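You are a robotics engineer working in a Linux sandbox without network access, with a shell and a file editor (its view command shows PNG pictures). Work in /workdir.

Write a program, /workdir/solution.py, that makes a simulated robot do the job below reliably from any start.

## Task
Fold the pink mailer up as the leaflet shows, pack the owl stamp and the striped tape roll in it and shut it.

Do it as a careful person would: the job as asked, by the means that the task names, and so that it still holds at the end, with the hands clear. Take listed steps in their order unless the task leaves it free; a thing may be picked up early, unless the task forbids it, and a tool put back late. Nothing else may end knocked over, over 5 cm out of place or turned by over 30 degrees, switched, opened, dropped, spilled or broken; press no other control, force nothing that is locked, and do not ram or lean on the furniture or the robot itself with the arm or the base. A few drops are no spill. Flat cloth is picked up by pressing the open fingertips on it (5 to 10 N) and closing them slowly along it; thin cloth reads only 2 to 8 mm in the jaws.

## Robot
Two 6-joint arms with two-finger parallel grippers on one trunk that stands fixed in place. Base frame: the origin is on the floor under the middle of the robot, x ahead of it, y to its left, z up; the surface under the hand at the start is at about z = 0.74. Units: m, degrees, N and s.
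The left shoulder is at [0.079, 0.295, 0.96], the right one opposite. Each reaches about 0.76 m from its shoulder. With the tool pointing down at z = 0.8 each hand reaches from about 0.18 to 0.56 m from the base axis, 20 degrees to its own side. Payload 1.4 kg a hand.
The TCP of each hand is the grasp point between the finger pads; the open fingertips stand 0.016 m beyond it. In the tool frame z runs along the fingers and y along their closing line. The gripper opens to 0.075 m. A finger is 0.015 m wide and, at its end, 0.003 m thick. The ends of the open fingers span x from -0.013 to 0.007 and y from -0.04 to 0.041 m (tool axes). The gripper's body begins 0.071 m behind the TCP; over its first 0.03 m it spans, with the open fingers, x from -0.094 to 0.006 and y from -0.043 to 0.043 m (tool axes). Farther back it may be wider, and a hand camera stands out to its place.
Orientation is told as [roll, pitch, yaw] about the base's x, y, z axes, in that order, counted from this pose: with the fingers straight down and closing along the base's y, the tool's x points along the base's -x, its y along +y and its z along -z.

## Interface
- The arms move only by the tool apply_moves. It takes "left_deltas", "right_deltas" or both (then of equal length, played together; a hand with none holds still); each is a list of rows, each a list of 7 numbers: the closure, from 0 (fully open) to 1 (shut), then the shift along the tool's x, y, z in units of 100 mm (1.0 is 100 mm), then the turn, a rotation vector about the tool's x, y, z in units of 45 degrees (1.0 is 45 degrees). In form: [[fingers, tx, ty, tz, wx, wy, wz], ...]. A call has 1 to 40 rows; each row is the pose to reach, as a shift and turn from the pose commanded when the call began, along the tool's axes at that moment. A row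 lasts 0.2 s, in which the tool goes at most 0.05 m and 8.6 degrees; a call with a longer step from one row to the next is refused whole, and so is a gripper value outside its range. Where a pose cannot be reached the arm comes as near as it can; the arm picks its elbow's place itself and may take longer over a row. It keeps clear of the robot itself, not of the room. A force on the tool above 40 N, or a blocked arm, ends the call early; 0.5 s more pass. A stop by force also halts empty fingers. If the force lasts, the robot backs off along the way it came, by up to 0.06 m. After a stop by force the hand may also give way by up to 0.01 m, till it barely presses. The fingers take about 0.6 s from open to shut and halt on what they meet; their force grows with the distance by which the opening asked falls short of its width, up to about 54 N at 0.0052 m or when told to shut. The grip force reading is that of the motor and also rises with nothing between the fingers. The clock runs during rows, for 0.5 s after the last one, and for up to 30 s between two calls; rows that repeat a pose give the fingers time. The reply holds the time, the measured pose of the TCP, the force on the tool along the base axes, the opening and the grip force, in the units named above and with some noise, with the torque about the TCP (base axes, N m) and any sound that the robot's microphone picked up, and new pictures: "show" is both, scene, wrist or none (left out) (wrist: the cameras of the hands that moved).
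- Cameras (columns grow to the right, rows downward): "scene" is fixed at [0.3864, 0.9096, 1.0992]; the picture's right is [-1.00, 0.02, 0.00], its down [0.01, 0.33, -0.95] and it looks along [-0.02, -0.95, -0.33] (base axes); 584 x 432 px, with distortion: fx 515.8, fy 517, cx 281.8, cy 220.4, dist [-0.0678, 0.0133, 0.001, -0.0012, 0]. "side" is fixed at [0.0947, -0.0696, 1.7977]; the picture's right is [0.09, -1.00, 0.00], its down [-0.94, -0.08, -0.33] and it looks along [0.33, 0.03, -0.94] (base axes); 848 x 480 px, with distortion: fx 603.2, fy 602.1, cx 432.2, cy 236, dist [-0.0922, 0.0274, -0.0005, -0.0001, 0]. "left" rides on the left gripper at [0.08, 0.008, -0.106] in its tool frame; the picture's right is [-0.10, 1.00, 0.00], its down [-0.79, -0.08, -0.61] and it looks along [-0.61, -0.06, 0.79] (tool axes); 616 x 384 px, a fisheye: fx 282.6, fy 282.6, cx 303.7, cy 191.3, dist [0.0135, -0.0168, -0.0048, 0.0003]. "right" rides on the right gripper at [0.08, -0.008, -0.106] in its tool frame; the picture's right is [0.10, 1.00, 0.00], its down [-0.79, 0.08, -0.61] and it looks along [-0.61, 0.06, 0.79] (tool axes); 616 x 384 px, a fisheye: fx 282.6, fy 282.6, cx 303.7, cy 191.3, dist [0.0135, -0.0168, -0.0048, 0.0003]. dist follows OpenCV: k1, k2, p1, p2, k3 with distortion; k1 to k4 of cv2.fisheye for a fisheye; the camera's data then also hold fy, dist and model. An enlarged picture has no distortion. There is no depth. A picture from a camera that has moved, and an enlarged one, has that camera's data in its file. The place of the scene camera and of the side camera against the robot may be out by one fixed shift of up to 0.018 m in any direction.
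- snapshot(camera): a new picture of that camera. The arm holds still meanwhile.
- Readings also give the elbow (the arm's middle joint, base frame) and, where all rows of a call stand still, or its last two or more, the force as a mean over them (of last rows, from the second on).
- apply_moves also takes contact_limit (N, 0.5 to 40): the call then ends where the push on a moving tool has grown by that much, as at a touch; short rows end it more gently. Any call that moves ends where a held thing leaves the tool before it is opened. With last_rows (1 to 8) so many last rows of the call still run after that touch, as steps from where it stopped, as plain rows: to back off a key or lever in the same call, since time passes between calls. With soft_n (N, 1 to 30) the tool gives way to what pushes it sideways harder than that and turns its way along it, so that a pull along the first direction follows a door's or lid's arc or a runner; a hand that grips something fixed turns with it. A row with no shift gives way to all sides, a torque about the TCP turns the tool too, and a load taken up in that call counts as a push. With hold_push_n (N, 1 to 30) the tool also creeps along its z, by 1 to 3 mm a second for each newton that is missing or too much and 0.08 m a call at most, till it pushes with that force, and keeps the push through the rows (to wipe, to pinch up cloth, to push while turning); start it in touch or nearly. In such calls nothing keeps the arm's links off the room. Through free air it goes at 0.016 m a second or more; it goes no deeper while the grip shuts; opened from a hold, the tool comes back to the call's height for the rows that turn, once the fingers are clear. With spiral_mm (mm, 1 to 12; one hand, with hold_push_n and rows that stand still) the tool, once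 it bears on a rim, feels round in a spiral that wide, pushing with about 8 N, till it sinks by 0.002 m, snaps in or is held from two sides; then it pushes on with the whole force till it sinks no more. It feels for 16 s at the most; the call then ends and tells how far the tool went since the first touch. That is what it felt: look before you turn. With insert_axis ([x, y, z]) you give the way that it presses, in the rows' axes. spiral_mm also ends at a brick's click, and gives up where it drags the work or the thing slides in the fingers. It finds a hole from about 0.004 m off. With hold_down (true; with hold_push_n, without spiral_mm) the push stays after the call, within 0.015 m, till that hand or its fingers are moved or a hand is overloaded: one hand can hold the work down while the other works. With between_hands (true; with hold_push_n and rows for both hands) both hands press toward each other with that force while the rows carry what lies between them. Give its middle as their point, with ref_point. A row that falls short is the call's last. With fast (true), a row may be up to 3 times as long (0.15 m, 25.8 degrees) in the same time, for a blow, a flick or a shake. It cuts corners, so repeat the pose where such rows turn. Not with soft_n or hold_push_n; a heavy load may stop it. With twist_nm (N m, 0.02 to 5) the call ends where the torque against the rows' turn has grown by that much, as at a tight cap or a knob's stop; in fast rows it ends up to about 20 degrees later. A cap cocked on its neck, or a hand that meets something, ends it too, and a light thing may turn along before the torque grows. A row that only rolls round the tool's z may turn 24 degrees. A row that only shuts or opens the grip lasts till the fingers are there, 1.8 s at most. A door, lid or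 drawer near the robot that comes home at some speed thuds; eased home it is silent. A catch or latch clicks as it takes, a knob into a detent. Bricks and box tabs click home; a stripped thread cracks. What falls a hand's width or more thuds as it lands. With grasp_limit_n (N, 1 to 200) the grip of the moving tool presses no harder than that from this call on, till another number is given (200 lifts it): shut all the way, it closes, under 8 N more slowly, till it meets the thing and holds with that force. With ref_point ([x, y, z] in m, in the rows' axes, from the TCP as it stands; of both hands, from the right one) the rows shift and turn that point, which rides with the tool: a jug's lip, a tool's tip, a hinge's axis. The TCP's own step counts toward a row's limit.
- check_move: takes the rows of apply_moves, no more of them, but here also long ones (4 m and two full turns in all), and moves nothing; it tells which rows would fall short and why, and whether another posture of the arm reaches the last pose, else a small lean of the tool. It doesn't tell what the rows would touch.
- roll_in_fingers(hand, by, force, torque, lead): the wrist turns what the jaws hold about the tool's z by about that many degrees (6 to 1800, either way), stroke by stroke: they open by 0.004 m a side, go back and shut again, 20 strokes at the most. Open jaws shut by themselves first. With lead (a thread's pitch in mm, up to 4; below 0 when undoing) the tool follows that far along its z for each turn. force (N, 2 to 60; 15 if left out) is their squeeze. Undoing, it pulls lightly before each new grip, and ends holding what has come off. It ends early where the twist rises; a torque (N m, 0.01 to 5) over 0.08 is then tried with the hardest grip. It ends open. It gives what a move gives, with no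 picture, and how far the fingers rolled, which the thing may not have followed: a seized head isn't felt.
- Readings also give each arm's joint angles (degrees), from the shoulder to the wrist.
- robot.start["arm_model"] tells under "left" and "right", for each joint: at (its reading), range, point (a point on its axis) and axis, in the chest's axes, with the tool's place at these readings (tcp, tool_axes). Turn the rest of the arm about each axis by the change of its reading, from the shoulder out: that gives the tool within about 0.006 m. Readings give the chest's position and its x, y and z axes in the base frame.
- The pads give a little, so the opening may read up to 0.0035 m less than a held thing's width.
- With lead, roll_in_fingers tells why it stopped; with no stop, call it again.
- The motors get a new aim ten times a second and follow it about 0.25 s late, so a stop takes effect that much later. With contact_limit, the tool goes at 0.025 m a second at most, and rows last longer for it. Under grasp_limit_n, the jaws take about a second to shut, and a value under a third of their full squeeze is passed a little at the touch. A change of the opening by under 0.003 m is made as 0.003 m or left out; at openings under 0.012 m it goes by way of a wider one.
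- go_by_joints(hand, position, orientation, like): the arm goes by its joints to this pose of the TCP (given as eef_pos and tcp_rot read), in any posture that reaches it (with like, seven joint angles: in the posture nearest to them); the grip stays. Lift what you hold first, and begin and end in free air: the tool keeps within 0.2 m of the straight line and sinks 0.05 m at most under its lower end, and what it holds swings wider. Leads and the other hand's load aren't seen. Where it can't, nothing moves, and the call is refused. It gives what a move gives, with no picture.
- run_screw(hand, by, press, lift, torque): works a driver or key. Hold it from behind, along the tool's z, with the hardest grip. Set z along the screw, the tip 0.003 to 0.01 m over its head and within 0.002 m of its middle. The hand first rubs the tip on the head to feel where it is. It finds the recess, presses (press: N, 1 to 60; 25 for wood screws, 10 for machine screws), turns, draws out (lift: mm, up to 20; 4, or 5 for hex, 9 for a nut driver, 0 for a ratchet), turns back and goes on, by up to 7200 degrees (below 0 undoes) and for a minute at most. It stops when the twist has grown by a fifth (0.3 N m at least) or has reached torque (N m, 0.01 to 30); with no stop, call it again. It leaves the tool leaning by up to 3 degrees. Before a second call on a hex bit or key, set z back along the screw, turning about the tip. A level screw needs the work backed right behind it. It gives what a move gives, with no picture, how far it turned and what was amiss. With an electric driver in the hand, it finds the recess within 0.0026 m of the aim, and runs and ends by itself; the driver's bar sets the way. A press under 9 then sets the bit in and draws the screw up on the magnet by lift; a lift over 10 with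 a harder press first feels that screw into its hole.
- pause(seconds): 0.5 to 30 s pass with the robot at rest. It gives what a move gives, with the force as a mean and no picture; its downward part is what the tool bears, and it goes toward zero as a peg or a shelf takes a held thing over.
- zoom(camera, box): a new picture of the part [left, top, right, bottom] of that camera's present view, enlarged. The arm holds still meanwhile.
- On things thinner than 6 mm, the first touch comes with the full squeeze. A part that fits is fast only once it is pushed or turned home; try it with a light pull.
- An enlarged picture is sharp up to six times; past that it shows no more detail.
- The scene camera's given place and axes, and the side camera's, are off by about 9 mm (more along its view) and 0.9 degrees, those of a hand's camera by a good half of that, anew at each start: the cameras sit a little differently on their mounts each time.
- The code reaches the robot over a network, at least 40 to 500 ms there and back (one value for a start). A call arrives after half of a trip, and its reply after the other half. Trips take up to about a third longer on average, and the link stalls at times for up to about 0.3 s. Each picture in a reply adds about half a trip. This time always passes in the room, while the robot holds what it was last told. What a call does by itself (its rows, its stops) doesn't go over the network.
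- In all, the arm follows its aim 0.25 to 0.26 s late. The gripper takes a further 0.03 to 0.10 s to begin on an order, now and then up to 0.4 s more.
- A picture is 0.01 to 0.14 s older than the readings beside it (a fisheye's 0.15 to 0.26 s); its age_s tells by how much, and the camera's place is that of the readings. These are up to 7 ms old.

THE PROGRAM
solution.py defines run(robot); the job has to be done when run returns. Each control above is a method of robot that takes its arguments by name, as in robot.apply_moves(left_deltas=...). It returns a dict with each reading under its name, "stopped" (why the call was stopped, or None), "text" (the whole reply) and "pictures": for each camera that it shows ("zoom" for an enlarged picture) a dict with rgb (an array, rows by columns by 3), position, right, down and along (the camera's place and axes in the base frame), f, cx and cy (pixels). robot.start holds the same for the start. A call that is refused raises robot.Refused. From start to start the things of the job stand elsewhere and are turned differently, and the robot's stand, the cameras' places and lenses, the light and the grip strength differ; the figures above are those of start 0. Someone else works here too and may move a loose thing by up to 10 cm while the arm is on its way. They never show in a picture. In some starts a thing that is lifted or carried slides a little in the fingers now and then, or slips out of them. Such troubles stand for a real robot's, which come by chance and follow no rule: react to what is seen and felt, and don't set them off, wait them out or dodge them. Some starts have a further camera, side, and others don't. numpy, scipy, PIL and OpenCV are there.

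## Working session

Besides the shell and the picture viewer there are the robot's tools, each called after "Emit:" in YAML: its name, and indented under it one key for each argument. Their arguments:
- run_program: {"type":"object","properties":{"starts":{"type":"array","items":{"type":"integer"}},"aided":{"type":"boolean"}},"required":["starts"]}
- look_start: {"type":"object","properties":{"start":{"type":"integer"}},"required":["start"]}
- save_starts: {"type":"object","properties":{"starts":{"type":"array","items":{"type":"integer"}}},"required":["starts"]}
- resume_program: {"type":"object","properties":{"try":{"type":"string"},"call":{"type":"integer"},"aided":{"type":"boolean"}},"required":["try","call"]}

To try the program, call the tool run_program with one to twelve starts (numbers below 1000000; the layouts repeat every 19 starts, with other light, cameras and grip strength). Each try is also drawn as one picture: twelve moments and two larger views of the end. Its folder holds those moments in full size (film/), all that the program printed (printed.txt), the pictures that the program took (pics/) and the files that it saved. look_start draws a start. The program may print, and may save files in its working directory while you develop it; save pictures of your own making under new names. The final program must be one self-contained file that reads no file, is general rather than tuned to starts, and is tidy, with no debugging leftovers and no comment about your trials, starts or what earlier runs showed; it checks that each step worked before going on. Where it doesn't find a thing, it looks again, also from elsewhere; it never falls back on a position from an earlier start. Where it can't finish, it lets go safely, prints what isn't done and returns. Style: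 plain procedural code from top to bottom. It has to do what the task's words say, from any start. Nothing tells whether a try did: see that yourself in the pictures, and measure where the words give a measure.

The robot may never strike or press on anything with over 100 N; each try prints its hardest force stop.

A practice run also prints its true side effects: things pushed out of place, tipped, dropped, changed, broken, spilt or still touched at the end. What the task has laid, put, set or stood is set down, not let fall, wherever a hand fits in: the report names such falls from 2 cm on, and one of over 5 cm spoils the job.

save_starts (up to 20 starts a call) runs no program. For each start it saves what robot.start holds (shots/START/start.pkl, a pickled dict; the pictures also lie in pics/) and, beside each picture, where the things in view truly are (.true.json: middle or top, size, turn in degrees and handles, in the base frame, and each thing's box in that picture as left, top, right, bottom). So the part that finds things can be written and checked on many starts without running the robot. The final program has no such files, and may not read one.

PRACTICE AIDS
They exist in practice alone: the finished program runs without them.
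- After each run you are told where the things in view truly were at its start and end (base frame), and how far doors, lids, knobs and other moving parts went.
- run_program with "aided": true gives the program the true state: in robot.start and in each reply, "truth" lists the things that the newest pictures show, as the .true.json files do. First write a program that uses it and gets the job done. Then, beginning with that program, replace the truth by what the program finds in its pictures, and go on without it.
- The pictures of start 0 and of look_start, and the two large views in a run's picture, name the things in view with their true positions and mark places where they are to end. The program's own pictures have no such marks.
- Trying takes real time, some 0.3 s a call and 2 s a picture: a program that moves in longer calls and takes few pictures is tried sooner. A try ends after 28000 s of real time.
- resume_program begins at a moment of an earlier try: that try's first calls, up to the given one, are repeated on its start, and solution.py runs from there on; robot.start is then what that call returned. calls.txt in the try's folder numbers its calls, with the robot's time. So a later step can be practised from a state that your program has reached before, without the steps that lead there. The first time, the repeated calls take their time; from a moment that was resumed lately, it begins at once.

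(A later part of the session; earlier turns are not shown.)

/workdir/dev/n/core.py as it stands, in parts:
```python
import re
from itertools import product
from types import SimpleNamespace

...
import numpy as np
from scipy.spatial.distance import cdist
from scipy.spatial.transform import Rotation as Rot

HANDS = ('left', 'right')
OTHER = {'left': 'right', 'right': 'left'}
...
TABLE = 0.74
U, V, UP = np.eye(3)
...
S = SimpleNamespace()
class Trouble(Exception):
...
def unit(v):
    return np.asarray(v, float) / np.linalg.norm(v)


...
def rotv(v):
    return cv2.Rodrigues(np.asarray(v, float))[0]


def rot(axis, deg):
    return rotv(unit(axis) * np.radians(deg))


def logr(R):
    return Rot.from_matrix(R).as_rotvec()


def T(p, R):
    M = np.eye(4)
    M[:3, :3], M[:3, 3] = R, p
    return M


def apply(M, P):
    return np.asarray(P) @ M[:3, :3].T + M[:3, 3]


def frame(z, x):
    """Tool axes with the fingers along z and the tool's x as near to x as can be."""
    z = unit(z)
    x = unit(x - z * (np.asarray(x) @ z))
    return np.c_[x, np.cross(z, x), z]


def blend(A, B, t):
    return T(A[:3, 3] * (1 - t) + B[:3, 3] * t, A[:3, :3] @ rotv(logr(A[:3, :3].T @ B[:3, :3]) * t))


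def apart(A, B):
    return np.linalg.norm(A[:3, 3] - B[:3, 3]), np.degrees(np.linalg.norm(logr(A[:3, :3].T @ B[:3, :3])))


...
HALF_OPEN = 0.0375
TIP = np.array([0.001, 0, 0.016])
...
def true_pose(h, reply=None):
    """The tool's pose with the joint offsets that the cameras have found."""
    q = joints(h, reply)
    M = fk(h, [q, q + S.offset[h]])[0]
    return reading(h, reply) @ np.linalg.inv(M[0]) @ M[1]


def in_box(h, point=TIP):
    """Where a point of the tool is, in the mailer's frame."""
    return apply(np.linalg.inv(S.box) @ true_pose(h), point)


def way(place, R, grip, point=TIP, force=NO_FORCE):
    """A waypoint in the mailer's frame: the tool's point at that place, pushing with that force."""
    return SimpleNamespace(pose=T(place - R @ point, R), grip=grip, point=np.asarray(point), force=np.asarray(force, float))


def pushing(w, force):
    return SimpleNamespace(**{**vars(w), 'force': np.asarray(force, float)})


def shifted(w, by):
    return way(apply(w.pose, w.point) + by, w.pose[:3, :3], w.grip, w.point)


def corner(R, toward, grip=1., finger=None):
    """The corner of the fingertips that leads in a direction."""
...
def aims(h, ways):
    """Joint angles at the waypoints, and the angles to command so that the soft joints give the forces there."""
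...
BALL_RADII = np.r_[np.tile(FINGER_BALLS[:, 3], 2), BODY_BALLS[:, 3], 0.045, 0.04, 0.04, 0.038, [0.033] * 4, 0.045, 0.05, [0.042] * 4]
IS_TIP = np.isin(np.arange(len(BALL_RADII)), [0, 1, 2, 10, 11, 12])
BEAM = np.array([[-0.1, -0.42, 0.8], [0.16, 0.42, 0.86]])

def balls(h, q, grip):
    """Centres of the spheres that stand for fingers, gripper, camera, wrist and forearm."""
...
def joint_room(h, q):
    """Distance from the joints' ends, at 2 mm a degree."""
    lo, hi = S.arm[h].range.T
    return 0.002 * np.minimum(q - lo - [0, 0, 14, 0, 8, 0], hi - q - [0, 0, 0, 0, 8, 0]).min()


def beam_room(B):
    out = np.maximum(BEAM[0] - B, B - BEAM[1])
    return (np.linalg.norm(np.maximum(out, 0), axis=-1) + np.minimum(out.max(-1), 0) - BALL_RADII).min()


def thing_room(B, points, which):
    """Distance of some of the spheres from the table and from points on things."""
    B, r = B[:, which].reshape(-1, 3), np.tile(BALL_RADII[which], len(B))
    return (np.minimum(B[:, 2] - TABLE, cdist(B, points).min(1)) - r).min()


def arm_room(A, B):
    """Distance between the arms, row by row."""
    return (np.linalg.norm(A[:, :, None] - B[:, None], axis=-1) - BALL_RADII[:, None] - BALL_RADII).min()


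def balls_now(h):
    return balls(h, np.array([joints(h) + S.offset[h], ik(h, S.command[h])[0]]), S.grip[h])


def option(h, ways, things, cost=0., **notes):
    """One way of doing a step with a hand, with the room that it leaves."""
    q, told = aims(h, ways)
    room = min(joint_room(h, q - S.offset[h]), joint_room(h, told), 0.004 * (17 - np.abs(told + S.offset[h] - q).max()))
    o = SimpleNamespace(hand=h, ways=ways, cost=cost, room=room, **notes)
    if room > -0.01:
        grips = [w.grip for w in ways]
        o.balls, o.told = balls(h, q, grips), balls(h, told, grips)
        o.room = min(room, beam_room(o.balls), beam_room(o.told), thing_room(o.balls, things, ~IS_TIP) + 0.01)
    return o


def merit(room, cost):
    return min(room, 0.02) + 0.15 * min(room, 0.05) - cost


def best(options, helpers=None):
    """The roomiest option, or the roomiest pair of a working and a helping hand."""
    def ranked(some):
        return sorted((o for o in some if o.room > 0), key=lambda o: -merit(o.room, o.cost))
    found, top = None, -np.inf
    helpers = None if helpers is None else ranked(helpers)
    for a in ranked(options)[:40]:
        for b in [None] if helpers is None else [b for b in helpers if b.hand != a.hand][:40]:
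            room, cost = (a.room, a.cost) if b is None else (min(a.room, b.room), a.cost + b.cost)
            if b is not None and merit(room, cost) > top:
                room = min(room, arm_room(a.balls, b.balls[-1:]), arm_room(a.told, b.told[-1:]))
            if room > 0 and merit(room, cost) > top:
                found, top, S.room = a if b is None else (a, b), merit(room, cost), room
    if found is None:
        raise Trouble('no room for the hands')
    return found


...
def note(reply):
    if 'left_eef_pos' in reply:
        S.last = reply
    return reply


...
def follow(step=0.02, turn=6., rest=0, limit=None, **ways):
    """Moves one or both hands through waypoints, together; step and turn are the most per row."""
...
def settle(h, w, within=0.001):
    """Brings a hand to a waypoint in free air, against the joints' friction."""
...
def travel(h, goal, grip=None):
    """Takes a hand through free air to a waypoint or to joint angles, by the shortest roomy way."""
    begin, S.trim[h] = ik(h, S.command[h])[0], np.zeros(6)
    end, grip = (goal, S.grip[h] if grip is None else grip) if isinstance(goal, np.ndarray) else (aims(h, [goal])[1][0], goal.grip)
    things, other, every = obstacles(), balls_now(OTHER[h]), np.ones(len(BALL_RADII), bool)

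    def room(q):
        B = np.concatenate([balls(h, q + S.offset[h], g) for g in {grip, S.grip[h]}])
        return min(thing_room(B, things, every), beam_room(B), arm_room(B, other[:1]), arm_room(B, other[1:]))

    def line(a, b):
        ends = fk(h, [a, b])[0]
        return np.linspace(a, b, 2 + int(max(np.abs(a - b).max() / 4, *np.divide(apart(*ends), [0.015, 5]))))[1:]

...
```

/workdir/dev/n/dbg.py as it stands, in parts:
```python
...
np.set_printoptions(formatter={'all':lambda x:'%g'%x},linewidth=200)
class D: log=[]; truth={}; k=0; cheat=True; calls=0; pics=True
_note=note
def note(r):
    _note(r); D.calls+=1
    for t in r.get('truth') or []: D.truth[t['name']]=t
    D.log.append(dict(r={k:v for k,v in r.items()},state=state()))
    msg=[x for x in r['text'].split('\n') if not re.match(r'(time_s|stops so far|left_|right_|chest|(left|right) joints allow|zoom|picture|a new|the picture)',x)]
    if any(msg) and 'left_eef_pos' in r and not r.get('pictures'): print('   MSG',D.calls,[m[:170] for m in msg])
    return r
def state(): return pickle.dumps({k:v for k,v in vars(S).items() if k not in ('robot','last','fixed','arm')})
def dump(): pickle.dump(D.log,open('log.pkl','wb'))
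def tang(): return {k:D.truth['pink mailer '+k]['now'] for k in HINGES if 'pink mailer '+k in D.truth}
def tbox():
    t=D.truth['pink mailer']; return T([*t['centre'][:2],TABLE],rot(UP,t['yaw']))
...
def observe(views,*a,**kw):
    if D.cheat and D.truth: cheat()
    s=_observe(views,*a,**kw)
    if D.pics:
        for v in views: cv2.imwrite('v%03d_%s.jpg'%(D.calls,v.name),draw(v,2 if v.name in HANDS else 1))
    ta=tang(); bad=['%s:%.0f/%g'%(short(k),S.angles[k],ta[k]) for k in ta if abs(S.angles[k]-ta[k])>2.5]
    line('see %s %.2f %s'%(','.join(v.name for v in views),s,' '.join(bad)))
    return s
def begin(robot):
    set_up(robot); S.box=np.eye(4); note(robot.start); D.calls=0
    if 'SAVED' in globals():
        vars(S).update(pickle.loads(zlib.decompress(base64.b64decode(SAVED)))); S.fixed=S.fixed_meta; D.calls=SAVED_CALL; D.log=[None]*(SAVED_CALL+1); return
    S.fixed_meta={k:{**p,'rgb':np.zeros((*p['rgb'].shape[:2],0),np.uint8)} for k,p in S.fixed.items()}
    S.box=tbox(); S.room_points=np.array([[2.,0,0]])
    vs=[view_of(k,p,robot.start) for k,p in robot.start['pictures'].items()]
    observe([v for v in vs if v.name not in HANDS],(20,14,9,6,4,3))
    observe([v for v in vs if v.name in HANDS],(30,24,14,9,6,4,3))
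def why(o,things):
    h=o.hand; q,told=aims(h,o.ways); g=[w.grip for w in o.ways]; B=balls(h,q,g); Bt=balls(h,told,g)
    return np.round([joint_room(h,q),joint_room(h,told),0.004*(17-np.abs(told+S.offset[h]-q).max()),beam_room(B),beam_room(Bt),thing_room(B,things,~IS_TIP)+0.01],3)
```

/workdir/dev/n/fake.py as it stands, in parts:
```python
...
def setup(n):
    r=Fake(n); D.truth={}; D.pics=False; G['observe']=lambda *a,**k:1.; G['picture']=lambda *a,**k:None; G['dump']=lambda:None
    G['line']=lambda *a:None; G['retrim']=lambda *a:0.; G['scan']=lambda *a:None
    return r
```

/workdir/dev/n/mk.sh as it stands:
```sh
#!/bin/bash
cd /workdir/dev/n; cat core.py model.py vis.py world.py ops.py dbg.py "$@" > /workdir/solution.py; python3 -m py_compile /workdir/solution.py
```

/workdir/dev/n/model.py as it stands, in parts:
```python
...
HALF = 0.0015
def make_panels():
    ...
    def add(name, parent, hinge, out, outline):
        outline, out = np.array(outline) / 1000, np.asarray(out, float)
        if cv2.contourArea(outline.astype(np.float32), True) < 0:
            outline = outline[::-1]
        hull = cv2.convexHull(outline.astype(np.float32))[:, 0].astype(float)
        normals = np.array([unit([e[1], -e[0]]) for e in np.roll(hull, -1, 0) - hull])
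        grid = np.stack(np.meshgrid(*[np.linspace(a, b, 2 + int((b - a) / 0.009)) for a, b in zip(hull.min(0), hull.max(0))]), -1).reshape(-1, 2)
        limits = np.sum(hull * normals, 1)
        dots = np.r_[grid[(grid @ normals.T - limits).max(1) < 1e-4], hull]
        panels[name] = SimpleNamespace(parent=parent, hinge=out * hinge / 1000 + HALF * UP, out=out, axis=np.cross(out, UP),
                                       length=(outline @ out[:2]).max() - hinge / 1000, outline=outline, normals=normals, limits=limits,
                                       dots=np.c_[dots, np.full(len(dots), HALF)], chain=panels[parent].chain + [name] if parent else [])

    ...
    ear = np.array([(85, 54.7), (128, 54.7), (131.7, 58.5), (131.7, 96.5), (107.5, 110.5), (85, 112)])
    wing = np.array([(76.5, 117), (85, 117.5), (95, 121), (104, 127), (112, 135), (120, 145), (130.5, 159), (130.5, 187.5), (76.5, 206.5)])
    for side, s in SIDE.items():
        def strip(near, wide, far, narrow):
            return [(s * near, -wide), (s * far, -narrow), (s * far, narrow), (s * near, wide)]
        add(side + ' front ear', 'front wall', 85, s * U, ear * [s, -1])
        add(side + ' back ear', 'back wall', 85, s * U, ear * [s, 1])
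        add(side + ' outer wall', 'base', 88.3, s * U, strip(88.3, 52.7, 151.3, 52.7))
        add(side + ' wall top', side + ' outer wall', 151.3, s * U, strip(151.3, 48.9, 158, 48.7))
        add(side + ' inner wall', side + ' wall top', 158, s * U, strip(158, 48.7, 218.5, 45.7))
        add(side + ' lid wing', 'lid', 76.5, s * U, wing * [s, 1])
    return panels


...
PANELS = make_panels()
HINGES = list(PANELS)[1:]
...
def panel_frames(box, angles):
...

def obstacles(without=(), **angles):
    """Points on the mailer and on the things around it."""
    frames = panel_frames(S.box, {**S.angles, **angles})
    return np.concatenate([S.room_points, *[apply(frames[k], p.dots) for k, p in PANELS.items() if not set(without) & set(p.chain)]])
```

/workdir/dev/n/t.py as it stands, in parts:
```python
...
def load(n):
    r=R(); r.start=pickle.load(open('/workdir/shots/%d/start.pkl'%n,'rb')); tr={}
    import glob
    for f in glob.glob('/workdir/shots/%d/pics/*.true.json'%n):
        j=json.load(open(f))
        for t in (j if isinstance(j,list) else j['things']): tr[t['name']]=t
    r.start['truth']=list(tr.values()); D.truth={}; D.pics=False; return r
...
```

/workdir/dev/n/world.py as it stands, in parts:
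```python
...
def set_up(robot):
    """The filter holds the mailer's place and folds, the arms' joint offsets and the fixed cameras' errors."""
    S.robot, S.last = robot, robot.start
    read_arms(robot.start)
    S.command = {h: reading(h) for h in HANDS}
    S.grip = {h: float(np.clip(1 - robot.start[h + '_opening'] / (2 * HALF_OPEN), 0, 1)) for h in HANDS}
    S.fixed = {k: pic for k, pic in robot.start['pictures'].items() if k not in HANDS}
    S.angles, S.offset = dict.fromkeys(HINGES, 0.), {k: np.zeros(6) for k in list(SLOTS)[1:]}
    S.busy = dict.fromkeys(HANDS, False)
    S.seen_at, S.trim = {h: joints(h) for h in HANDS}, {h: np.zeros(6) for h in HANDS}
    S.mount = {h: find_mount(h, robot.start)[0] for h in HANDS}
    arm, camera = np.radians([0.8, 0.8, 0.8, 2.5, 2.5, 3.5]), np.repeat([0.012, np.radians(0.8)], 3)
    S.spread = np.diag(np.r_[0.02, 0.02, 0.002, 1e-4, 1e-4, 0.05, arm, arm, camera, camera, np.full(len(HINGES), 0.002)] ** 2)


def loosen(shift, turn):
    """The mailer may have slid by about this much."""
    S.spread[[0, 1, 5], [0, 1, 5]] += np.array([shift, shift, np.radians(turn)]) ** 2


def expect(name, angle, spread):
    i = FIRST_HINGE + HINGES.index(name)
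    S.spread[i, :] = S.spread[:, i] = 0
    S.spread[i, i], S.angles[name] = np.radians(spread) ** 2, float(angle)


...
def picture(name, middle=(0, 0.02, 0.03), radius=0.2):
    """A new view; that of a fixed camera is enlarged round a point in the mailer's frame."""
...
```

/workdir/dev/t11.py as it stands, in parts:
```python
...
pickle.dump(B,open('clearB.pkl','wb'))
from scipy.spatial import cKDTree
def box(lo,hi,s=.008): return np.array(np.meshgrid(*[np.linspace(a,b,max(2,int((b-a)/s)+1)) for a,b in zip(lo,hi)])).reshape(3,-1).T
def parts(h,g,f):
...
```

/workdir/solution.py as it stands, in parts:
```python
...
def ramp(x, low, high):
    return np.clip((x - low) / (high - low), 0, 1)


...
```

```bash
cd /workdir/dev/n; cp core.py core_old.py; cp ops.py ops_old.py
python3 - <<'EOF'
s=open('core.py').read()
s=s.replace("""from itertools import product
""","""from functools import partial
from itertools import product
""").replace("from scipy.spatial.distance import cdist\n","from scipy.spatial import cKDTree\n")
s=s.replace("""IS_TIP = np.isin(np.arange(len(BALL_RADII)), [0, 1, 2, 10, 11, 12])
""","""EVERY_BALL = np.arange(len(BALL_RADII))
PAST_TIPS, PAST_FINGERS = np.delete(EVERY_BALL, [0, 1, 2, 10, 11, 12]), EVERY_BALL[20:]
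""")
s=s.replace("""def thing_room(B, points, which):
    \"\"\"Distance of some of the spheres from the table and from points on things.\"\"\"
    B, r = B[:, which].reshape(-1, 3), np.tile(BALL_RADII[which], len(B))
    return (np.minimum(B[:, 2] - TABLE, cdist(B, points).min(1)) - r).min()
""","""def thing_room(B, things, which):
    \"\"\"Distance of some of the spheres from the table and from points on things.\"\"\"
    B = B[:, which]
    return (np.minimum(B[..., 2] - TABLE, things.query(B, distance_upper_bound=0.1)[0]) - BALL_RADII[which]).min()
""")
a=s.index("def option(h, ways"); b=s.index("def merit(")
s=s[:a]+'''def options(make, choices, things, handled=None, hands=HANDS):
    """The ways of doing a step, each with the room that it leaves; the fingers alone may come near what is handled."""
    found = []
    for choice in choices:
        ways, cost = make(*choice)
        for h in hands if ways else ():
            q, told = aims(h, ways)
            room = min(joint_room(h, q - S.offset[h]), joint_room(h, told), 0.004 * (17 - np.abs(told + S.offset[h] - q).max()))
            if room > 0:
                B, C = np.split(balls(h, np.r_[q, told + S.offset[h]], [w.grip for w in ways] * 2), 2)
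                room = min(room, beam_room(B), beam_room(C), thing_room(B, things, PAST_TIPS) + 0.006)
                room = min(room, thing_room(B, handled, PAST_FINGERS)) if handled else room
                found.append(SimpleNamespace(hand=h, ways=ways, cost=cost, room=room, balls=B, told=C, again=partial(make, *choice)))
    return found


'''+s[b:]
s=s.replace("def best(options, helpers=None):","def best(workers, helpers=None):").replace("for a in ranked(options)[:40]:","for a in ranked(workers)[:60]:").replace("if b.hand != a.hand][:40]:","if b.hand != a.hand][:60]:")
s=s.replace("things, other, every = obstacles(), balls_now(OTHER[h]), np.ones(len(BALL_RADII), bool)","things, other = obstacles(), balls_now(OTHER[h])").replace("thing_room(B, things, every)","thing_room(B, things, EVERY_BALL)")
s=s.replace("room = min(room, arm_room(a.balls, b.balls[-1:]), arm_room(a.told, b.told[-1:]))","room = min(room, arm_room(a.balls, b.balls[-1:]), arm_room(a.told, b.told[-1:]) - 0.005)")
open('core.py','w').write(s)
s=open('model.py').read()
s=s.replace("""                                       length=(outline @ out[:2]).max() - hinge / 1000, outline""","""                                       length=reach.max(), width=np.ptp(outline[reach < 1e-4] @ out[1::-1]), outline""")
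s=s.replace("""        limits = np.sum(hull * normals, 1)
""","""        limits, reach = np.sum(hull * normals, 1), outline @ out[:2] - hinge / 1000
""")
a=s.index("def obstacles(")
s=s[:a]+'''def card_points(names, **angles):
    frames = panel_frames(S.box, {**S.angles, **angles})
    return np.concatenate([apply(frames[k], PANELS[k].dots) for k in names])


def carried(name):
    """A panel and those that hang on it."""
    return [k for k, p in PANELS.items() if name in p.chain]


def obstacles(without=(), *more, **angles):
    """Points on the mailer and on the things around it."""
    return cKDTree(np.concatenate([S.room_points, card_points([k for k in PANELS if k not in without], **angles), *more]))
'''
open('model.py','w').write(s)
EOF
cat > ops.py <<'EOF'


# ---------------------------------------------------------------- handling the card

CARD = 2 * HALF
CREASE_STIFFNESS = 1.9
LEANS = range(-30, 41, 10)
PARKED = {'left': np.array([-55, -5, 85, 80, 90, -85.]), 'right': np.array([-32, -5, 85, 80, 90, -85.])}


def park(h):
    travel(h, PARKED[h], 0.)


def look(*cameras, **where):
    return observe([picture(name, **where) for name in cameras if name in HANDS or name in S.fixed])


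def approach(o):
    """Brings a hand to the first waypoint of an option, has it look from there and lays the waypoints out anew."""
    other = OTHER[o.hand]
    print('  go', o.hand, 'room %.0f/%.0f' % (o.room * 1000, S.room * 1000), aims(o.hand, o.ways)[0][2].round(), o.again.func.__name__, [np.round(a, 3) if not isinstance(a, str) else a for a in o.again.args])  #D
    if not S.holding[other] and arm_room(o.balls, balls_now(other)[:1]) < 0.03:
        park(other)
    travel(o.hand, o.ways[0])
    look(o.hand)
    o.ways = o.again()[0] or o.ways


def crease(name):
    """A flap's hinge, the way it points when unfolded, the way it rises and its axis, in the mailer's frame."""
    p = PANELS[name]
    M = panel_frames(np.eye(4), S.angles)[p.parent]
    return apply(M, p.hinge), M[:3, :3] @ p.out, M[:3, 2], M[:3, :3] @ p.axis


def kept(angle):
    """The fold that a crease keeps after it was bent this far."""
    return 0.575 * max(angle - 9, 0)


def moment(name, angle):
    """What it takes to hold a crease at this angle."""
    return CREASE_STIFFNESS * PANELS[name].width * np.radians(max(0, angle - max(S.angles[name], kept(angle))))


def grip_for(gap):
    return float(np.clip(1 - gap / (2 * HALF_OPEN), 0, 1))


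def press_ways(spot, across, grip, sign, lean, force):
    """Two fingertips come down on flat card and press it."""
    R = frame(rot(across, lean) @ -UP, sign * np.cross(across, UP))
    tip = corner(R, -UP) * [1, 0, 1]
    ways = [way(spot + z * UP, R, grip, tip) for z in (0.09, 0.012, CARD)]
    return ways + [pushing(ways[-1], -force * UP)], abs(lean) * 1e-4


def clamp_ways(name, spot, sign, lean, force):
    """The fingers take an upright panel by its faces, from above, and press it down."""
    hinge, out, up, axis = crease(name)
    along, normal = rot(axis, S.angles[name]) @ out, rot(axis, S.angles[name]) @ up
    R = frame(rot(normal, lean) @ -along, sign * axis)
    place = hinge + spot * U + (PANELS[name].length - 0.02) * along
    ways = [way(place + z * along, R, 0.5) for z in (0.075, 0.035, 0)]
    return ways + [way(place, R, 1.), way(place, R, 1., force=-force * along)], abs(lean) * 1e-4


def hold(o):
    approach(o)
    settle(o.hand, o.ways[1], 0.002)
    follow(0.005, rest=1, **{o.hand: o.ways[2:]})
    S.holding[o.hand] = o.ways[-2::-1]
    line('hold', o.hand, o.ways[1].point)  #D


def let_go(h):
    ways, S.holding[h] = S.holding[h], None
    follow(0.01, **{h: ways})


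def drag_ways(path, across, sign, lean, force=8):
    ways, cost = press_ways(np.zeros(3), across, 0., sign, lean, force)
    first = ways[-1]
    for before, M in zip(path, path[1:]):
        step = M[:3, 3] - before[:3, 3]
        ways.append(way(apply(M, CARD * UP), M[:3, :3] @ first.pose[:3, :3], 0., first.point, force * (0.4 * step / (np.linalg.norm(step) + 0.002) - UP)))
    return ways + [pushing(ways[-1], -force * UP), shifted(ways[-1], 0.012 * UP), shifted(ways[-1], 0.09 * UP)], cost


def drag(places):
    """Slides the blank through some places under two pressed fingertips."""
    path = [np.eye(4)]
    for place in places:
        begin, end = path[-1], np.linalg.inv(S.box) @ place
        n = 1 + int(np.divide(apart(begin, end), [0.02, 8]).max())
        path += [blend(begin, end, (i + 1) / n) for i in range(n)]
    o = best(options(drag_ways, product([path], [rot(UP, a) @ U for a in range(0, 180, 30)], (1, -1), (-15, 0, 15)), obstacles(HINGES)))
    o.again.args[0][:] = o.again.args[0]  #D
    h = o.hand
    approach(o)
    settle(h, o.ways[1], 0.002)
    follow(0.005, rest=1, **{h: o.ways[2:4]})
    before = true_pose(h) @ T(o.ways[1].point, np.eye(3))
    line('pressed', h, o.ways[1].point)  #D
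    follow(0.008, 3, rest=2, **{h: o.ways[4:-2]})
    after = true_pose(h) @ T(o.ways[1].point, np.eye(3))
    line('dragged', h, o.ways[1].point)  #D
    follow(0.01, **{h: o.ways[-2:]})
    R = rotv(logr(after[:3, :3] @ before[:3, :3].T) * UP)
    S.box = T((after[:3, 3] - R @ before[:3, 3]) * [1, 1, 0], R) @ S.box
    print('  box by hand', S.box[:2, 3].round(3), np.degrees(logr(S.box[:3, :3]))[2].round(1))  #D
    S.tb = tbox(); S.box = tbox()  #D
    loosen(0.005, 2)
    look(h, 'scene')


def flip_ways(name, spot, sign, lean, behind, turn=45, press=17):
    hinge, out, _, axis = crease(name)
    span = PANELS[name].length + behind
    grip = grip_for(span + 0.005)
    R = rot(axis, -np.degrees(CARD / span) - 0.5) @ frame(rot(out, lean) @ -UP, sign * axis)
    finger = -np.sign(R[:, 1] @ out)
    tip = np.array([corner(R, -UP)[0], finger * HALF_OPEN * (1 - grip), 0.016])
    place = hinge + spot - behind * out + HALF * UP
    ways = [way(place + z * UP, R, grip, tip) for z in (0.06, 0.005, -0.003)]
    ways.append(way(place + 0.25 * span * out - 0.002 * UP, R, grip, tip - 0.25 * span * finger * V, -press * UP))
    tip = tip * [1, 0, 1] + finger * (span / 2 + 0.001) * V
    ways += [way(place - 0.001 * out, rot(axis, a) @ R, grip, tip, -press * UP) for a in np.linspace(3, turn, 8)]
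    return ways + [shifted(ways[-1], 0.04 * (UP - ways[-1].pose[:3, 2]))], abs(lean) * 1e-4


def flip(name, spots, behind=0.008, squeeze=11):
    """One finger presses behind a flat flap's crease, the other grips its edge, and the hand tips the flap up."""
    o = best(options(flip_ways, product([name], spots, (1, -1), LEANS, [behind]), obstacles()))
    approach(o)
    h, ways = o.hand, o.ways
    settle(h, ways[1])
    follow(0.003, rest=1, **{h: ways[2]})
    follow(0.005, rest=1, **{h: ways[3]})
    line('press', h, ways[1].point, h, ways[1].point * [1, -1, 1])  #D
    for w in ways[3:-1]:
        w.grip += 0.25
    follow(rest=1, limit=squeeze, **{h: ways[3]})
    follow(0.01, 3, **{h: ways[4:-1]})
    line('turn', h, ways[4].point)  #D
    R, wide = ways[-2].pose[:3, :3], min(S.last[h + '_opening'] / 2 + 0.004, HALF_OPEN)
    tip = ways[-2].point * [1, 0, 1] + np.sign(ways[-2].point[1]) * wide * V
    free = way(in_box(h, tip - np.sign(tip[1]) * 0.004 * V), R, grip_for(2 * wide), tip)
    follow(rest=1, limit=200, **{h: pushing(free, -6 * UP)})
    follow(**{h: [shifted(free, z * UP) for z in (0.015, 0.06)]})
    line('off', h, tip)  #D


def sweep_ways(name, spot, tilt, lean, roll, end):
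    """The shut fingers get under a raised flap, lift its edge with their side and push it over with their tip."""
    hinge, out, up, axis = crease(name)
    length, begin = PANELS[name].length, S.angles[name]
    R = frame(-up - np.tan(np.radians(tilt)) * out + np.tan(np.radians(lean)) * axis, -out) @ rot(UP, roll)
    tip = corner(np.eye(3), R.T @ rot(axis, 90 - tilt) @ up)
    shank = unit(np.array([0.0065 if tip[0] > 0.004 else tip[0] * 1.2, tip[1] * 2.2, 0]) - tip)
    rise = R @ shank
    steep = np.degrees(np.arctan2(rise @ up, rise @ out))
    floor = 0.002 + (R @ (tip - corner(R, -up))) @ up
    ways = []
    for a in np.linspace(begin, end, 2 + int((end - begin) / 8)):
        along, normal = rot(axis, a) @ out, rot(axis, a) @ up
        if a < steep:
            deep = np.clip((length * along @ up - floor) / (rise @ up), 0.003, 0.013)
            point, radius, push = tip + shank * deep, length, rot(axis, steep) @ up
        else:
            point, radius, push = corner(R, normal), length - 0.013, normal - 0.4 * ramp(a, 150, 100) * along
        ways.append(way(hinge + spot + radius * along - HALF * normal, R, 1., point, moment(name, a) / radius * push / (push @ normal)))
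    ways = [shifted(ways[0], 0.02 * out + 0.06 * up), shifted(ways[0], 0.015 * out + 0.002 * up), *ways]
    return ways if steep < 70 else None, steep * 2e-4 + abs(lean) * 1e-4


def sweep(name, spots, end, holds, flatten=0):
    """Folds a raised flap far over while the other hand holds the blank down."""
    choices = product([name], spots, (25, 35, 45), range(-30, 31, 15), range(-90, 91, 30), [end])
    swept = [card_points(carried(name), **{name: a}) for a in (70, 100, 130, end)]
    o, helper = best(options(sweep_ways, choices, obstacles(carried(name))),
                     options(press_ways, [(*spot, sign, lean, 17) for spot, sign, lean in product(holds, (1, -1), LEANS)], obstacles((), *swept)))
    hold(helper)
    approach(o)
    h, ways = o.hand, o.ways
    settle(h, ways[1], 0.0015)
    line('ready', h, ways[1].point)  #D
    for i in range(2, len(ways), 4):  #D
        follow(0.006, **{h: ways[i:i + 4]})  #D
        line('sweep %s' % np.round(apply(ways[i:i + 4][-1].pose, ways[i:i + 4][-1].point) * 1000, 1), h, ways[i:i + 4][-1].point, helper.hand, helper.ways[1].point)  #D
    if flatten:
        follow(0.004, rest=2, **{h: pushing(ways[-1], ways[-1].force - flatten * UP)})
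        line('flat', h, ways[-1].point)  #D
    back = [pushing(w, w.force * t) for w, t in zip(ways[::-1], np.linspace(1, 0, 1 + int((end - kept(end) + 12) / 8)))]
    hinge, out, up, axis = crease(name)
    follow(0.008, **{h: back + [shifted(back[-1], 0.015 * out + 0.01 * up), shifted(back[-1], 0.03 * out + 0.06 * up)]})
    expect(name, kept(end), 8)
    line('back', h, TIP)  #D
    let_go(helper.hand)
    look(h, 'scene')
EOF
python3 - <<'EOF'
s=open('world.py').read()
s=s.replace("S.busy = dict.fromkeys(HANDS, False)","S.holding = dict.fromkeys(HANDS)")
open('world.py','w').write(s)
s=open('dbg.py').read()
s=s.replace("D.log.append(dict(r={k:v for k,v in r.items()},state=state()))","D.log[D.calls]=dict(r={k:v for k,v in r.items()},state=state())")
s=s.replace("class D: log=[];","class D: marks={}; log={};")
s=s.replace("def dump(): pickle.dump(D.log,open('log.pkl','wb'))","def dump(): pickle.dump(D.log,open('log.pkl','wb')); pickle.dump(D.marks,open('marks.pkl','wb'))")
s=s.replace("set_up(robot); S.box=np.eye(4); note(robot.start); D.calls=0\n","set_up_dev(robot)\n")
a=s.index("def begin(robot):"); b=s.index("    S.fixed_meta=")
s=s[:a]+'''def begin(robot):
    if 'SAVED' in globals():
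        S.robot=robot; vars(S).update(pickle.loads(zlib.decompress(base64.b64decode(SAVED)))); S.fixed=S.fixed_meta; S.arm=S.arm_saved; D.truth=S.truth_saved; D.calls=SAVED_CALL-1; note(robot.start); return
    set_up(robot); S.box=np.eye(4); D.calls=-1; note(robot.start); S.arm_saved=S.arm
'''+s[b:]
s=s[:s.index("def why(")]
s+='''def mark(name):
    S.truth_saved=D.truth; D.marks[name]=(D.calls,state()); del S.truth_saved; line('== MARK '+name+' cpu%.0f'%time.process_time())
def run(robot):
    begin(robot); names=[k for k,_ in STEPS]
    first=names.index(SAVED_MARK)+1 if 'SAVED' in globals() else 0
    try:
        for k,f in STEPS[first:]:
            f(); mark(k)
            if k==globals().get('STOP'): break
    except Trouble as e: print('TROUBLE',e)
    finally: dump()
'''
open('dbg.py','w').write(s)
EOF
cat > rs.py <<'EOF'
# usage: rs.py exp.py [RUN mark] [stop]  -> builds solution.py (optionally for resume)
import sys,pickle,glob,zlib,base64,subprocess
a=sys.argv[1:]; subprocess.run(['./mk.sh',a[0]],cwd='/workdir/dev/n',check=True); add=''
if len(a)>=3 and a[1]!='-':
    d=sorted(glob.glob('/workdir/runs/'+a[1]+'*'))[-1]; c,s=pickle.load(open(d+'/marks.pkl','rb'))[a[2]]
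    add+='SAVED=%r\nSAVED_CALL=%d\nSAVED_MARK=%r\n'%(base64.b64encode(zlib.compress(s)),c,a[2]); print(d.split('/')[-1],'call',c)
if len(a)>=4: add+='STOP=%r\n'%a[3]
open('/workdir/solution.py','a').write(add)
EOF
cat > e1.py <<'EOF'


def first():
    for h in HANDS: park(h)
    look('left','right','scene')
def place(x,y,yaw): drag([T([x,y,TABLE],rot(UP,yaw))])
EAR=0.0775
STEPS=[('first',first),
 ('drag',lambda:place(.38,.14,-122)),
 ('f1',lambda:flip('front wall',[k*0.045*U for k in (-1,1)])),
 ('f2',lambda:flip('left back ear',[EAR*V])),
 ('f3',lambda:flip('right back ear',[EAR*V])),
 ('f4',lambda:flip('left inner wall',[k*0.028*V for k in (-1,1)],0.010)),
 ('f5',lambda:(flip('right inner wall',[k*0.028*V for k in (-1,1)],0.010),look('scene'))),
 ('s1',lambda:sweep('left back ear',[EAR*V],172,[(u*U+0.083*V,a,0.4) for u in (0.,0.03) for a in (U,V)],6)),
 ('s2',lambda:sweep('right back ear',[EAR*V],172,[(-u*U+0.083*V,a,0.4) for u in (0.,0.03) for a in (U,V)],6)),
 ('s3',lambda:sweep('front wall',[k*0.035*U for k in (-1,1)],160,[(u*U+0.028*V,U,0.) for u in (-.03,0,.03)])),
]
EOF
cat > t3.py <<'EOF'
exec(open('fake.py').read())
r=setup(int(sys.argv[1])); f0=G['flip']; s0=G['sweep']
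def flip(name,*a,**k): f0(name,*a,**k); S.angles[name]=16 if 'inner' not in name else 10; S.angles.update({name.replace('inner wall','wall top'):6} if 'inner' in name else {})
G['tang']=lambda:S.angles
G['line']=lambda t,*a:print(t,'t%.0f'%S.last['time_s']) if 'MARK' in t else None
tb=G['tbox']; G['tbox']=lambda:S.box if S.box[2,3] else tb()
G.update(flip=flip); G['run'](r)
EOF
python3 rs.py e1.py; sed -i "s/print('  go', o.hand, .*$/go_line(o)  #D/" ops.py
cat >> dbg.py <<'EOF'
def go_line(o):
    print('  go',o.hand,'room %.0f/%.0f'%(o.room*1000,S.room*1000),aims(o.hand,o.ways)[0][2].round(),o.again.func.__name__,*[a if isinstance(a,str) else np.round(a,3) for a in o.again.args if not isinstance(a,list)])
EOF
sed -i "/o.again.args\[0\]\[:\]/d" ops.py; python3 rs.py e1.py; time python3 t3.py 6
```

```text
== MARK first cpu1 t7
  go left room 36/36 [32 49 86 45 90 -43] drag_ways [-0.5 0.866 0] -1 0
  box by hand [0.378 0.137] -122.0
== MARK drag cpu1 t23
  go right room 27/27 [64 65 55 50 94 5] flip_ways front wall [0.045 0 0] -1 -10 0.008
== MARK f1 cpu1 t49
  go left room 23/23 [15 66 55 60 87 -17] flip_ways left back ear [0 0.078 0] -1 0 0.008
== MARK f2 cpu1 t73
  go left room 23/23 [42 62 63 56 94 10] flip_ways right back ear [0 0.078 0] 1 0 0.008
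== MARK f3 cpu1 t88
  go left room 23/23 [1 51 85 46 87 -31] flip_ways left inner wall [-0 -0.028 -0] -1 0 0.01
== MARK f4 cpu1 t104
  go left room 19/19 [54 53 83 54 89 23] flip_ways right inner wall [-0 -0.028 -0] 1 -10 0.01
== MARK f5 cpu1 t120
  go right room 44/30 [44 60 65 36 85 -13] press_ways [0.03 0.083 0] [0 1 0] 0.4 1 20 17
  go left room 32/30 [-2 64 67 45 48 -11] sweep_ways left back ear [0 0.078 0] 35 30 60 172
== MARK s1 cpu2 t166
  go left room 19/19 [25 61 63 56 90 -7] press_ways [-0.03 0.083 0] [1 0 0] 0.4 1 0 17
  go right room 24/19 [28 39 134 -34 70 68] sweep_ways right back ear [0 0.078 0] 45 0 -90 172
== MARK s2 cpu3 t209
  go right room 10/10 [49 69 46 63 100 80] press_ways [0.03 0.028 0] [1 0 0] 0.0 1 10 17
  go left room 13/10 [-16 28 161 -24 56 81] sweep_ways front wall [-0.035 -0 -0] 35 -15 60 160
== MARK s3 cpu3 t249
real	0m3.419s
user	0m3.206s
sys	0m0.193s
```

Emit:
run_program:
  starts: [6]
  aided: true

```text
start 6: the program ran to its end; ended at 337 s after 134 calls; force stops 0; side effects: none; picture: runs/020_start6/film.png
truly, at the start (base frame, m): pink mailer middle [0.419, 0.116, 0.741], turned -105.0 degrees; owl stamp middle [0.41, -0.171, 0.753], turned 165.0 degrees; pink mailer inside top [0.423, 0.115, 0.743], turned -105.0 degrees; striped tape roll middle [0.383, -0.249, 0.753], turned -20.0 degrees; order tray middle [0.397, -0.209, 0.744], turned 160.0 degrees; pink mailer right inner wall middle [0.371, -0.067, 0.741], turned to -0.0 degrees (shut 90.0, open 0.0); pink mailer right wall top middle [0.38, -0.034, 0.741], turned to -0.0 degrees (shut 90.0, open 0.0); pink mailer front wall middle [0.339, 0.137, 0.741], turned to 0.0 degrees (shut 90.0, open 0.0); pink mailer right outer wall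 middle [0.388, 0.0, 0.741], turned to -0.0 degrees (shut 90.0, open 0.0); pink mailer right front ear middle [0.313, 0.032, 0.741], turned to -0.0 degrees (shut 90.0, open 0.0); pink mailer left front ear middle [0.367, 0.24, 0.741], turned to -0.0 degrees (shut 90.0, open 0.0); pink mailer right back ear middle [0.471, -0.009, 0.741], turned to 0.0 degrees (shut 90.0, open 0.0); pink mailer left outer wall middle [0.449, 0.232, 0.741], turned to -0.0 degrees (shut 90.0, open 0.0); pink mailer right lid wing middle [0.552, -0.023, 0.741], turned to 0.0 degrees (shut 90.0, open 0.0); pink mailer left wall top middle [0.458, 0.266, 0.741], turned to -0.0 degrees (shut 90.0, open 0.0); pink mailer back wall middle [0.499, 0.095, 0.741], turned to -0.0 degrees (shut 90.0, open 0.0)
truly, at the end (base frame, m): pink mailer middle [0.409, 0.127, 0.741], turned -110.0 degrees; owl stamp middle [0.41, -0.171, 0.753], turned 165.0 degrees; pink mailer inside top [0.413, 0.125, 0.743], turned -110.0 degrees; striped tape roll middle [0.383, -0.249, 0.753], turned -20.0 degrees; pink mailer front wall middle [0.344, 0.151, 0.767], turned to 54.1 degrees (shut 90.0, open 0.0); pink mailer right back ear middle [0.458, 0.023, 0.764], turned to 102.3 degrees (shut 90.0, open 0.0); pink mailer left front ear middle [0.382, 0.252, 0.766], turned to 0.0 degrees (shut 90.0, open 0.0); pink mailer back wall middle [0.487, 0.098, 0.742], turned to 0.0 degrees (shut 90.0, open 0.0); pink mailer right outer wall middle [0.367, 0.014, 0.742], turned to 0.1 degrees (shut 90.0, open 0.0); pink mailer left back ear middle [0.514, 0.174, 0.764], turned to 101.1 degrees (shut 90.0, open 0.0); pink mailer right front ear middle [0.307, 0.05, 0.766], turned to 0.0 degrees (shut 90.0, open 0.0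); pink mailer right wall top middle [0.355, -0.018, 0.742], turned to -0.6 degrees (shut 90.0, open 0.0); pink mailer lid middle [0.563, 0.07, 0.742], turned to -0.0 degrees (shut 90.0, open 0.0); pink mailer left outer wall middle [0.451, 0.239, 0.742], turned to 0.0 degrees (shut 90.0, open 0.0); pink mailer right inner wall middle [0.344, -0.049, 0.75], turned to 16.7 degrees (shut 90.0, open 0.0); pink mailer right lid wing middle [0.528, -0.024, 0.742], turned to 0.2 degrees (shut 90.0, open 0.0)
truly, parts that move: pink mailer right inner wall turns from 90 (shut) to 0 (open) degrees: -0 at the start, -0 to 42.9 on the way, 16.7 at the end; pink mailer right wall top turns from 90 (shut) to 0 (open) degrees: -0 at the start, -0.6 to 2.2 on the way, -0.6 at the end; pink mailer front wall turns from 90 (shut) to 0 (open) degrees: 0 at the start, 0 to 103.8 on the way, 54.1 at the end; pink mailer right outer wall turns from 90 (shut) to 0 (open) degrees: -0 at the start, -0.2 to 0.2 on the way, 0.1 at the end; pink mailer right front ear turns from 90 (shut) to 0 (open) degrees: -0 at the start, -0 to -0 on the way, 0 at the end; pink mailer left front ear turns from 90 (shut) to 0 (open) degrees: -0 at the start, -0 to -0 on the way, 0 at the end; pink mailer right back ear turns from 90 (shut) to 0 (open) degrees: 0 at the start, 0 to 172 on the way, 102.3 at the end; pink mailer left outer wall turns from 90 (shut) to 0 (open) degrees: -0 at the start, -0.2 to 0.2 on the way, 0 at the end
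30.7 80.2 1.1] F[0.4 -0.9 -17.3] o44.4 box 403,130,-108,0 fw=14.1 lbe=101.2 liw=16.8 rbe=172 riw=16.7
111 sweep [51.8 77.5 7.8] t274 r[60.4 76 4.3] F[-5 -0.2 -6.8] o0.0 l[-31.6 80.4 1.3] F[0.4 -0.9 -17.4] o44.4 box 403,130,-108,0 fw=14.1 lbe=101.2 liw=16.8 rbe=172 riw=16.7
112 flat t278 r[61 75.5 2.4] F[-4.5 -0.1 -12.5] o0.0 box 403,130,-108,0 fw=14.1 lbe=101.2 liw=16.8 rbe=172 riw=16.7
113 back t284 r[117.2 79.4 89.6] F[1.4 -0.1 1.4] o0.0 box 403,130,-108,0 fw=14.1 lbe=101.1 liw=16.8 rbe=102.4 riw=16.7
116 see right,scene 0.90  t288 box 403,130,-108,0 fw=14.1 lbe=101.1 liw=16.8 rbe=102.4 riw=16.7
116 == MARK s2 cpu4 t288 box 403,130,-108,0 fw=14.1 lbe=101.1 liw=16.8 rbe=102.4 riw=16.7
  go right room 7/7 [48 71 42 59 108 65] press_ways [0.03 0.028 0] [1 0 0] 0.0 1 20 17
119 see right 0.86  t298 box 403,130,-108,0 fw=14 lbe=101.1 liw=16.8 rbe=102.4 riw=16.7
122 hold t307 r[32.1 24.8 -2.5] F[0.5 0.4 -16.6] o74.5 box 403,130,-108,0 fw=14 lbe=101.1 liw=16.8 rbe=102.4 riw=16.7
  go left room 18/7 [-2 27 163 -39 66 79] sweep_ways front wall [-0.035 -0 -0] 35 -15 90 160
124 see left 0.72  t312 box 403,130,-108,0 fw=14 lbe=101.1 liw=16.8 rbe=102.4 riw=16.7
125 ready t314 l[-34.8 -129.1 16.7] F[1.1 1.6 -1.9] o0.0 box 403,130,-108,0 fw=14 lbe=101.1 liw=16.8 rbe=102.4 riw=16.7
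126 sweep [-35 -103 37.5] t317 l[-35.9 -108.3 33.1] F[0.6 2.8 0.7] o0.0 r[32.2 24.8 -2.5] F[0.6 0.3 -16.6] o74.5 box 403,130,-108,0 fw=26.6 lbe=101.1 liw=16.8 rbe=102.4 riw=16.7
127 sweep [-35 -72.2 46.8] t320 l[-35.7 -86.2 36.3] F[1.1 6.7 -0.8] o0.0 r[33 27.4 -2.3] F[0.4 0.2 -16.6] o74.5 box 408,128,-110,0 fw=43.4 lbe=101.1 liw=16.8 rbe=102.4 riw=16.7
128 sweep [-35 -46 50.9] t321 l[-40 -51.1 44.7] F[1.2 5.2 -2.5] o0.0 r[33.2 27.9 -2.3] F[0.3 0.1 -16.7] o74.5 box 409,127,-110,0 fw=79.8 lbe=101.1 liw=16.8 rbe=102.4 riw=16.7
129 sweep [-35 -21.4 41] t323 l[-38.7 -36.8 27.2] F[1.3 5.9 -4.4] o0.0 r[33.2 27.9 -2.3] F[0.3 0.1 -16.7] o74.5 box 409,127,-110,0 fw=103.8 lbe=101.1 liw=16.8 rbe=102.4 riw=16.7
130 sweep [-35 -5.4 19.9] t326 l[-34.2 -48.4 -0.2] F[5.9 12.2 -17.3] o0.0 r[33 28 -2.6] F[0.3 0.1 -16.6] o74.5 box 409,127,-110,0 fw=80.8 lbe=101.1 liw=16.8 rbe=102.4 riw=16.7
131 back t332 l[-36.9 -91.6 107] F[-1 -1.7 2.2] o0.0 box 409,127,-110,0 fw=54.1 lbe=101.1 liw=16.8 rbe=102.3 riw=16.7
   box moved [1 6.6] 2.0
134 see left,scene 0.77  t336 box 409,127,-110,0 fw=54.1 lbe=101.1 liw=16.8 rbe=102.3 riw=16.7
134 == MARK s3 cpu6 t336 box 409,127,-110,0 fw=54.1 lbe=101.1 liw=16.8 rbe=102.3 riw=16.7
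```

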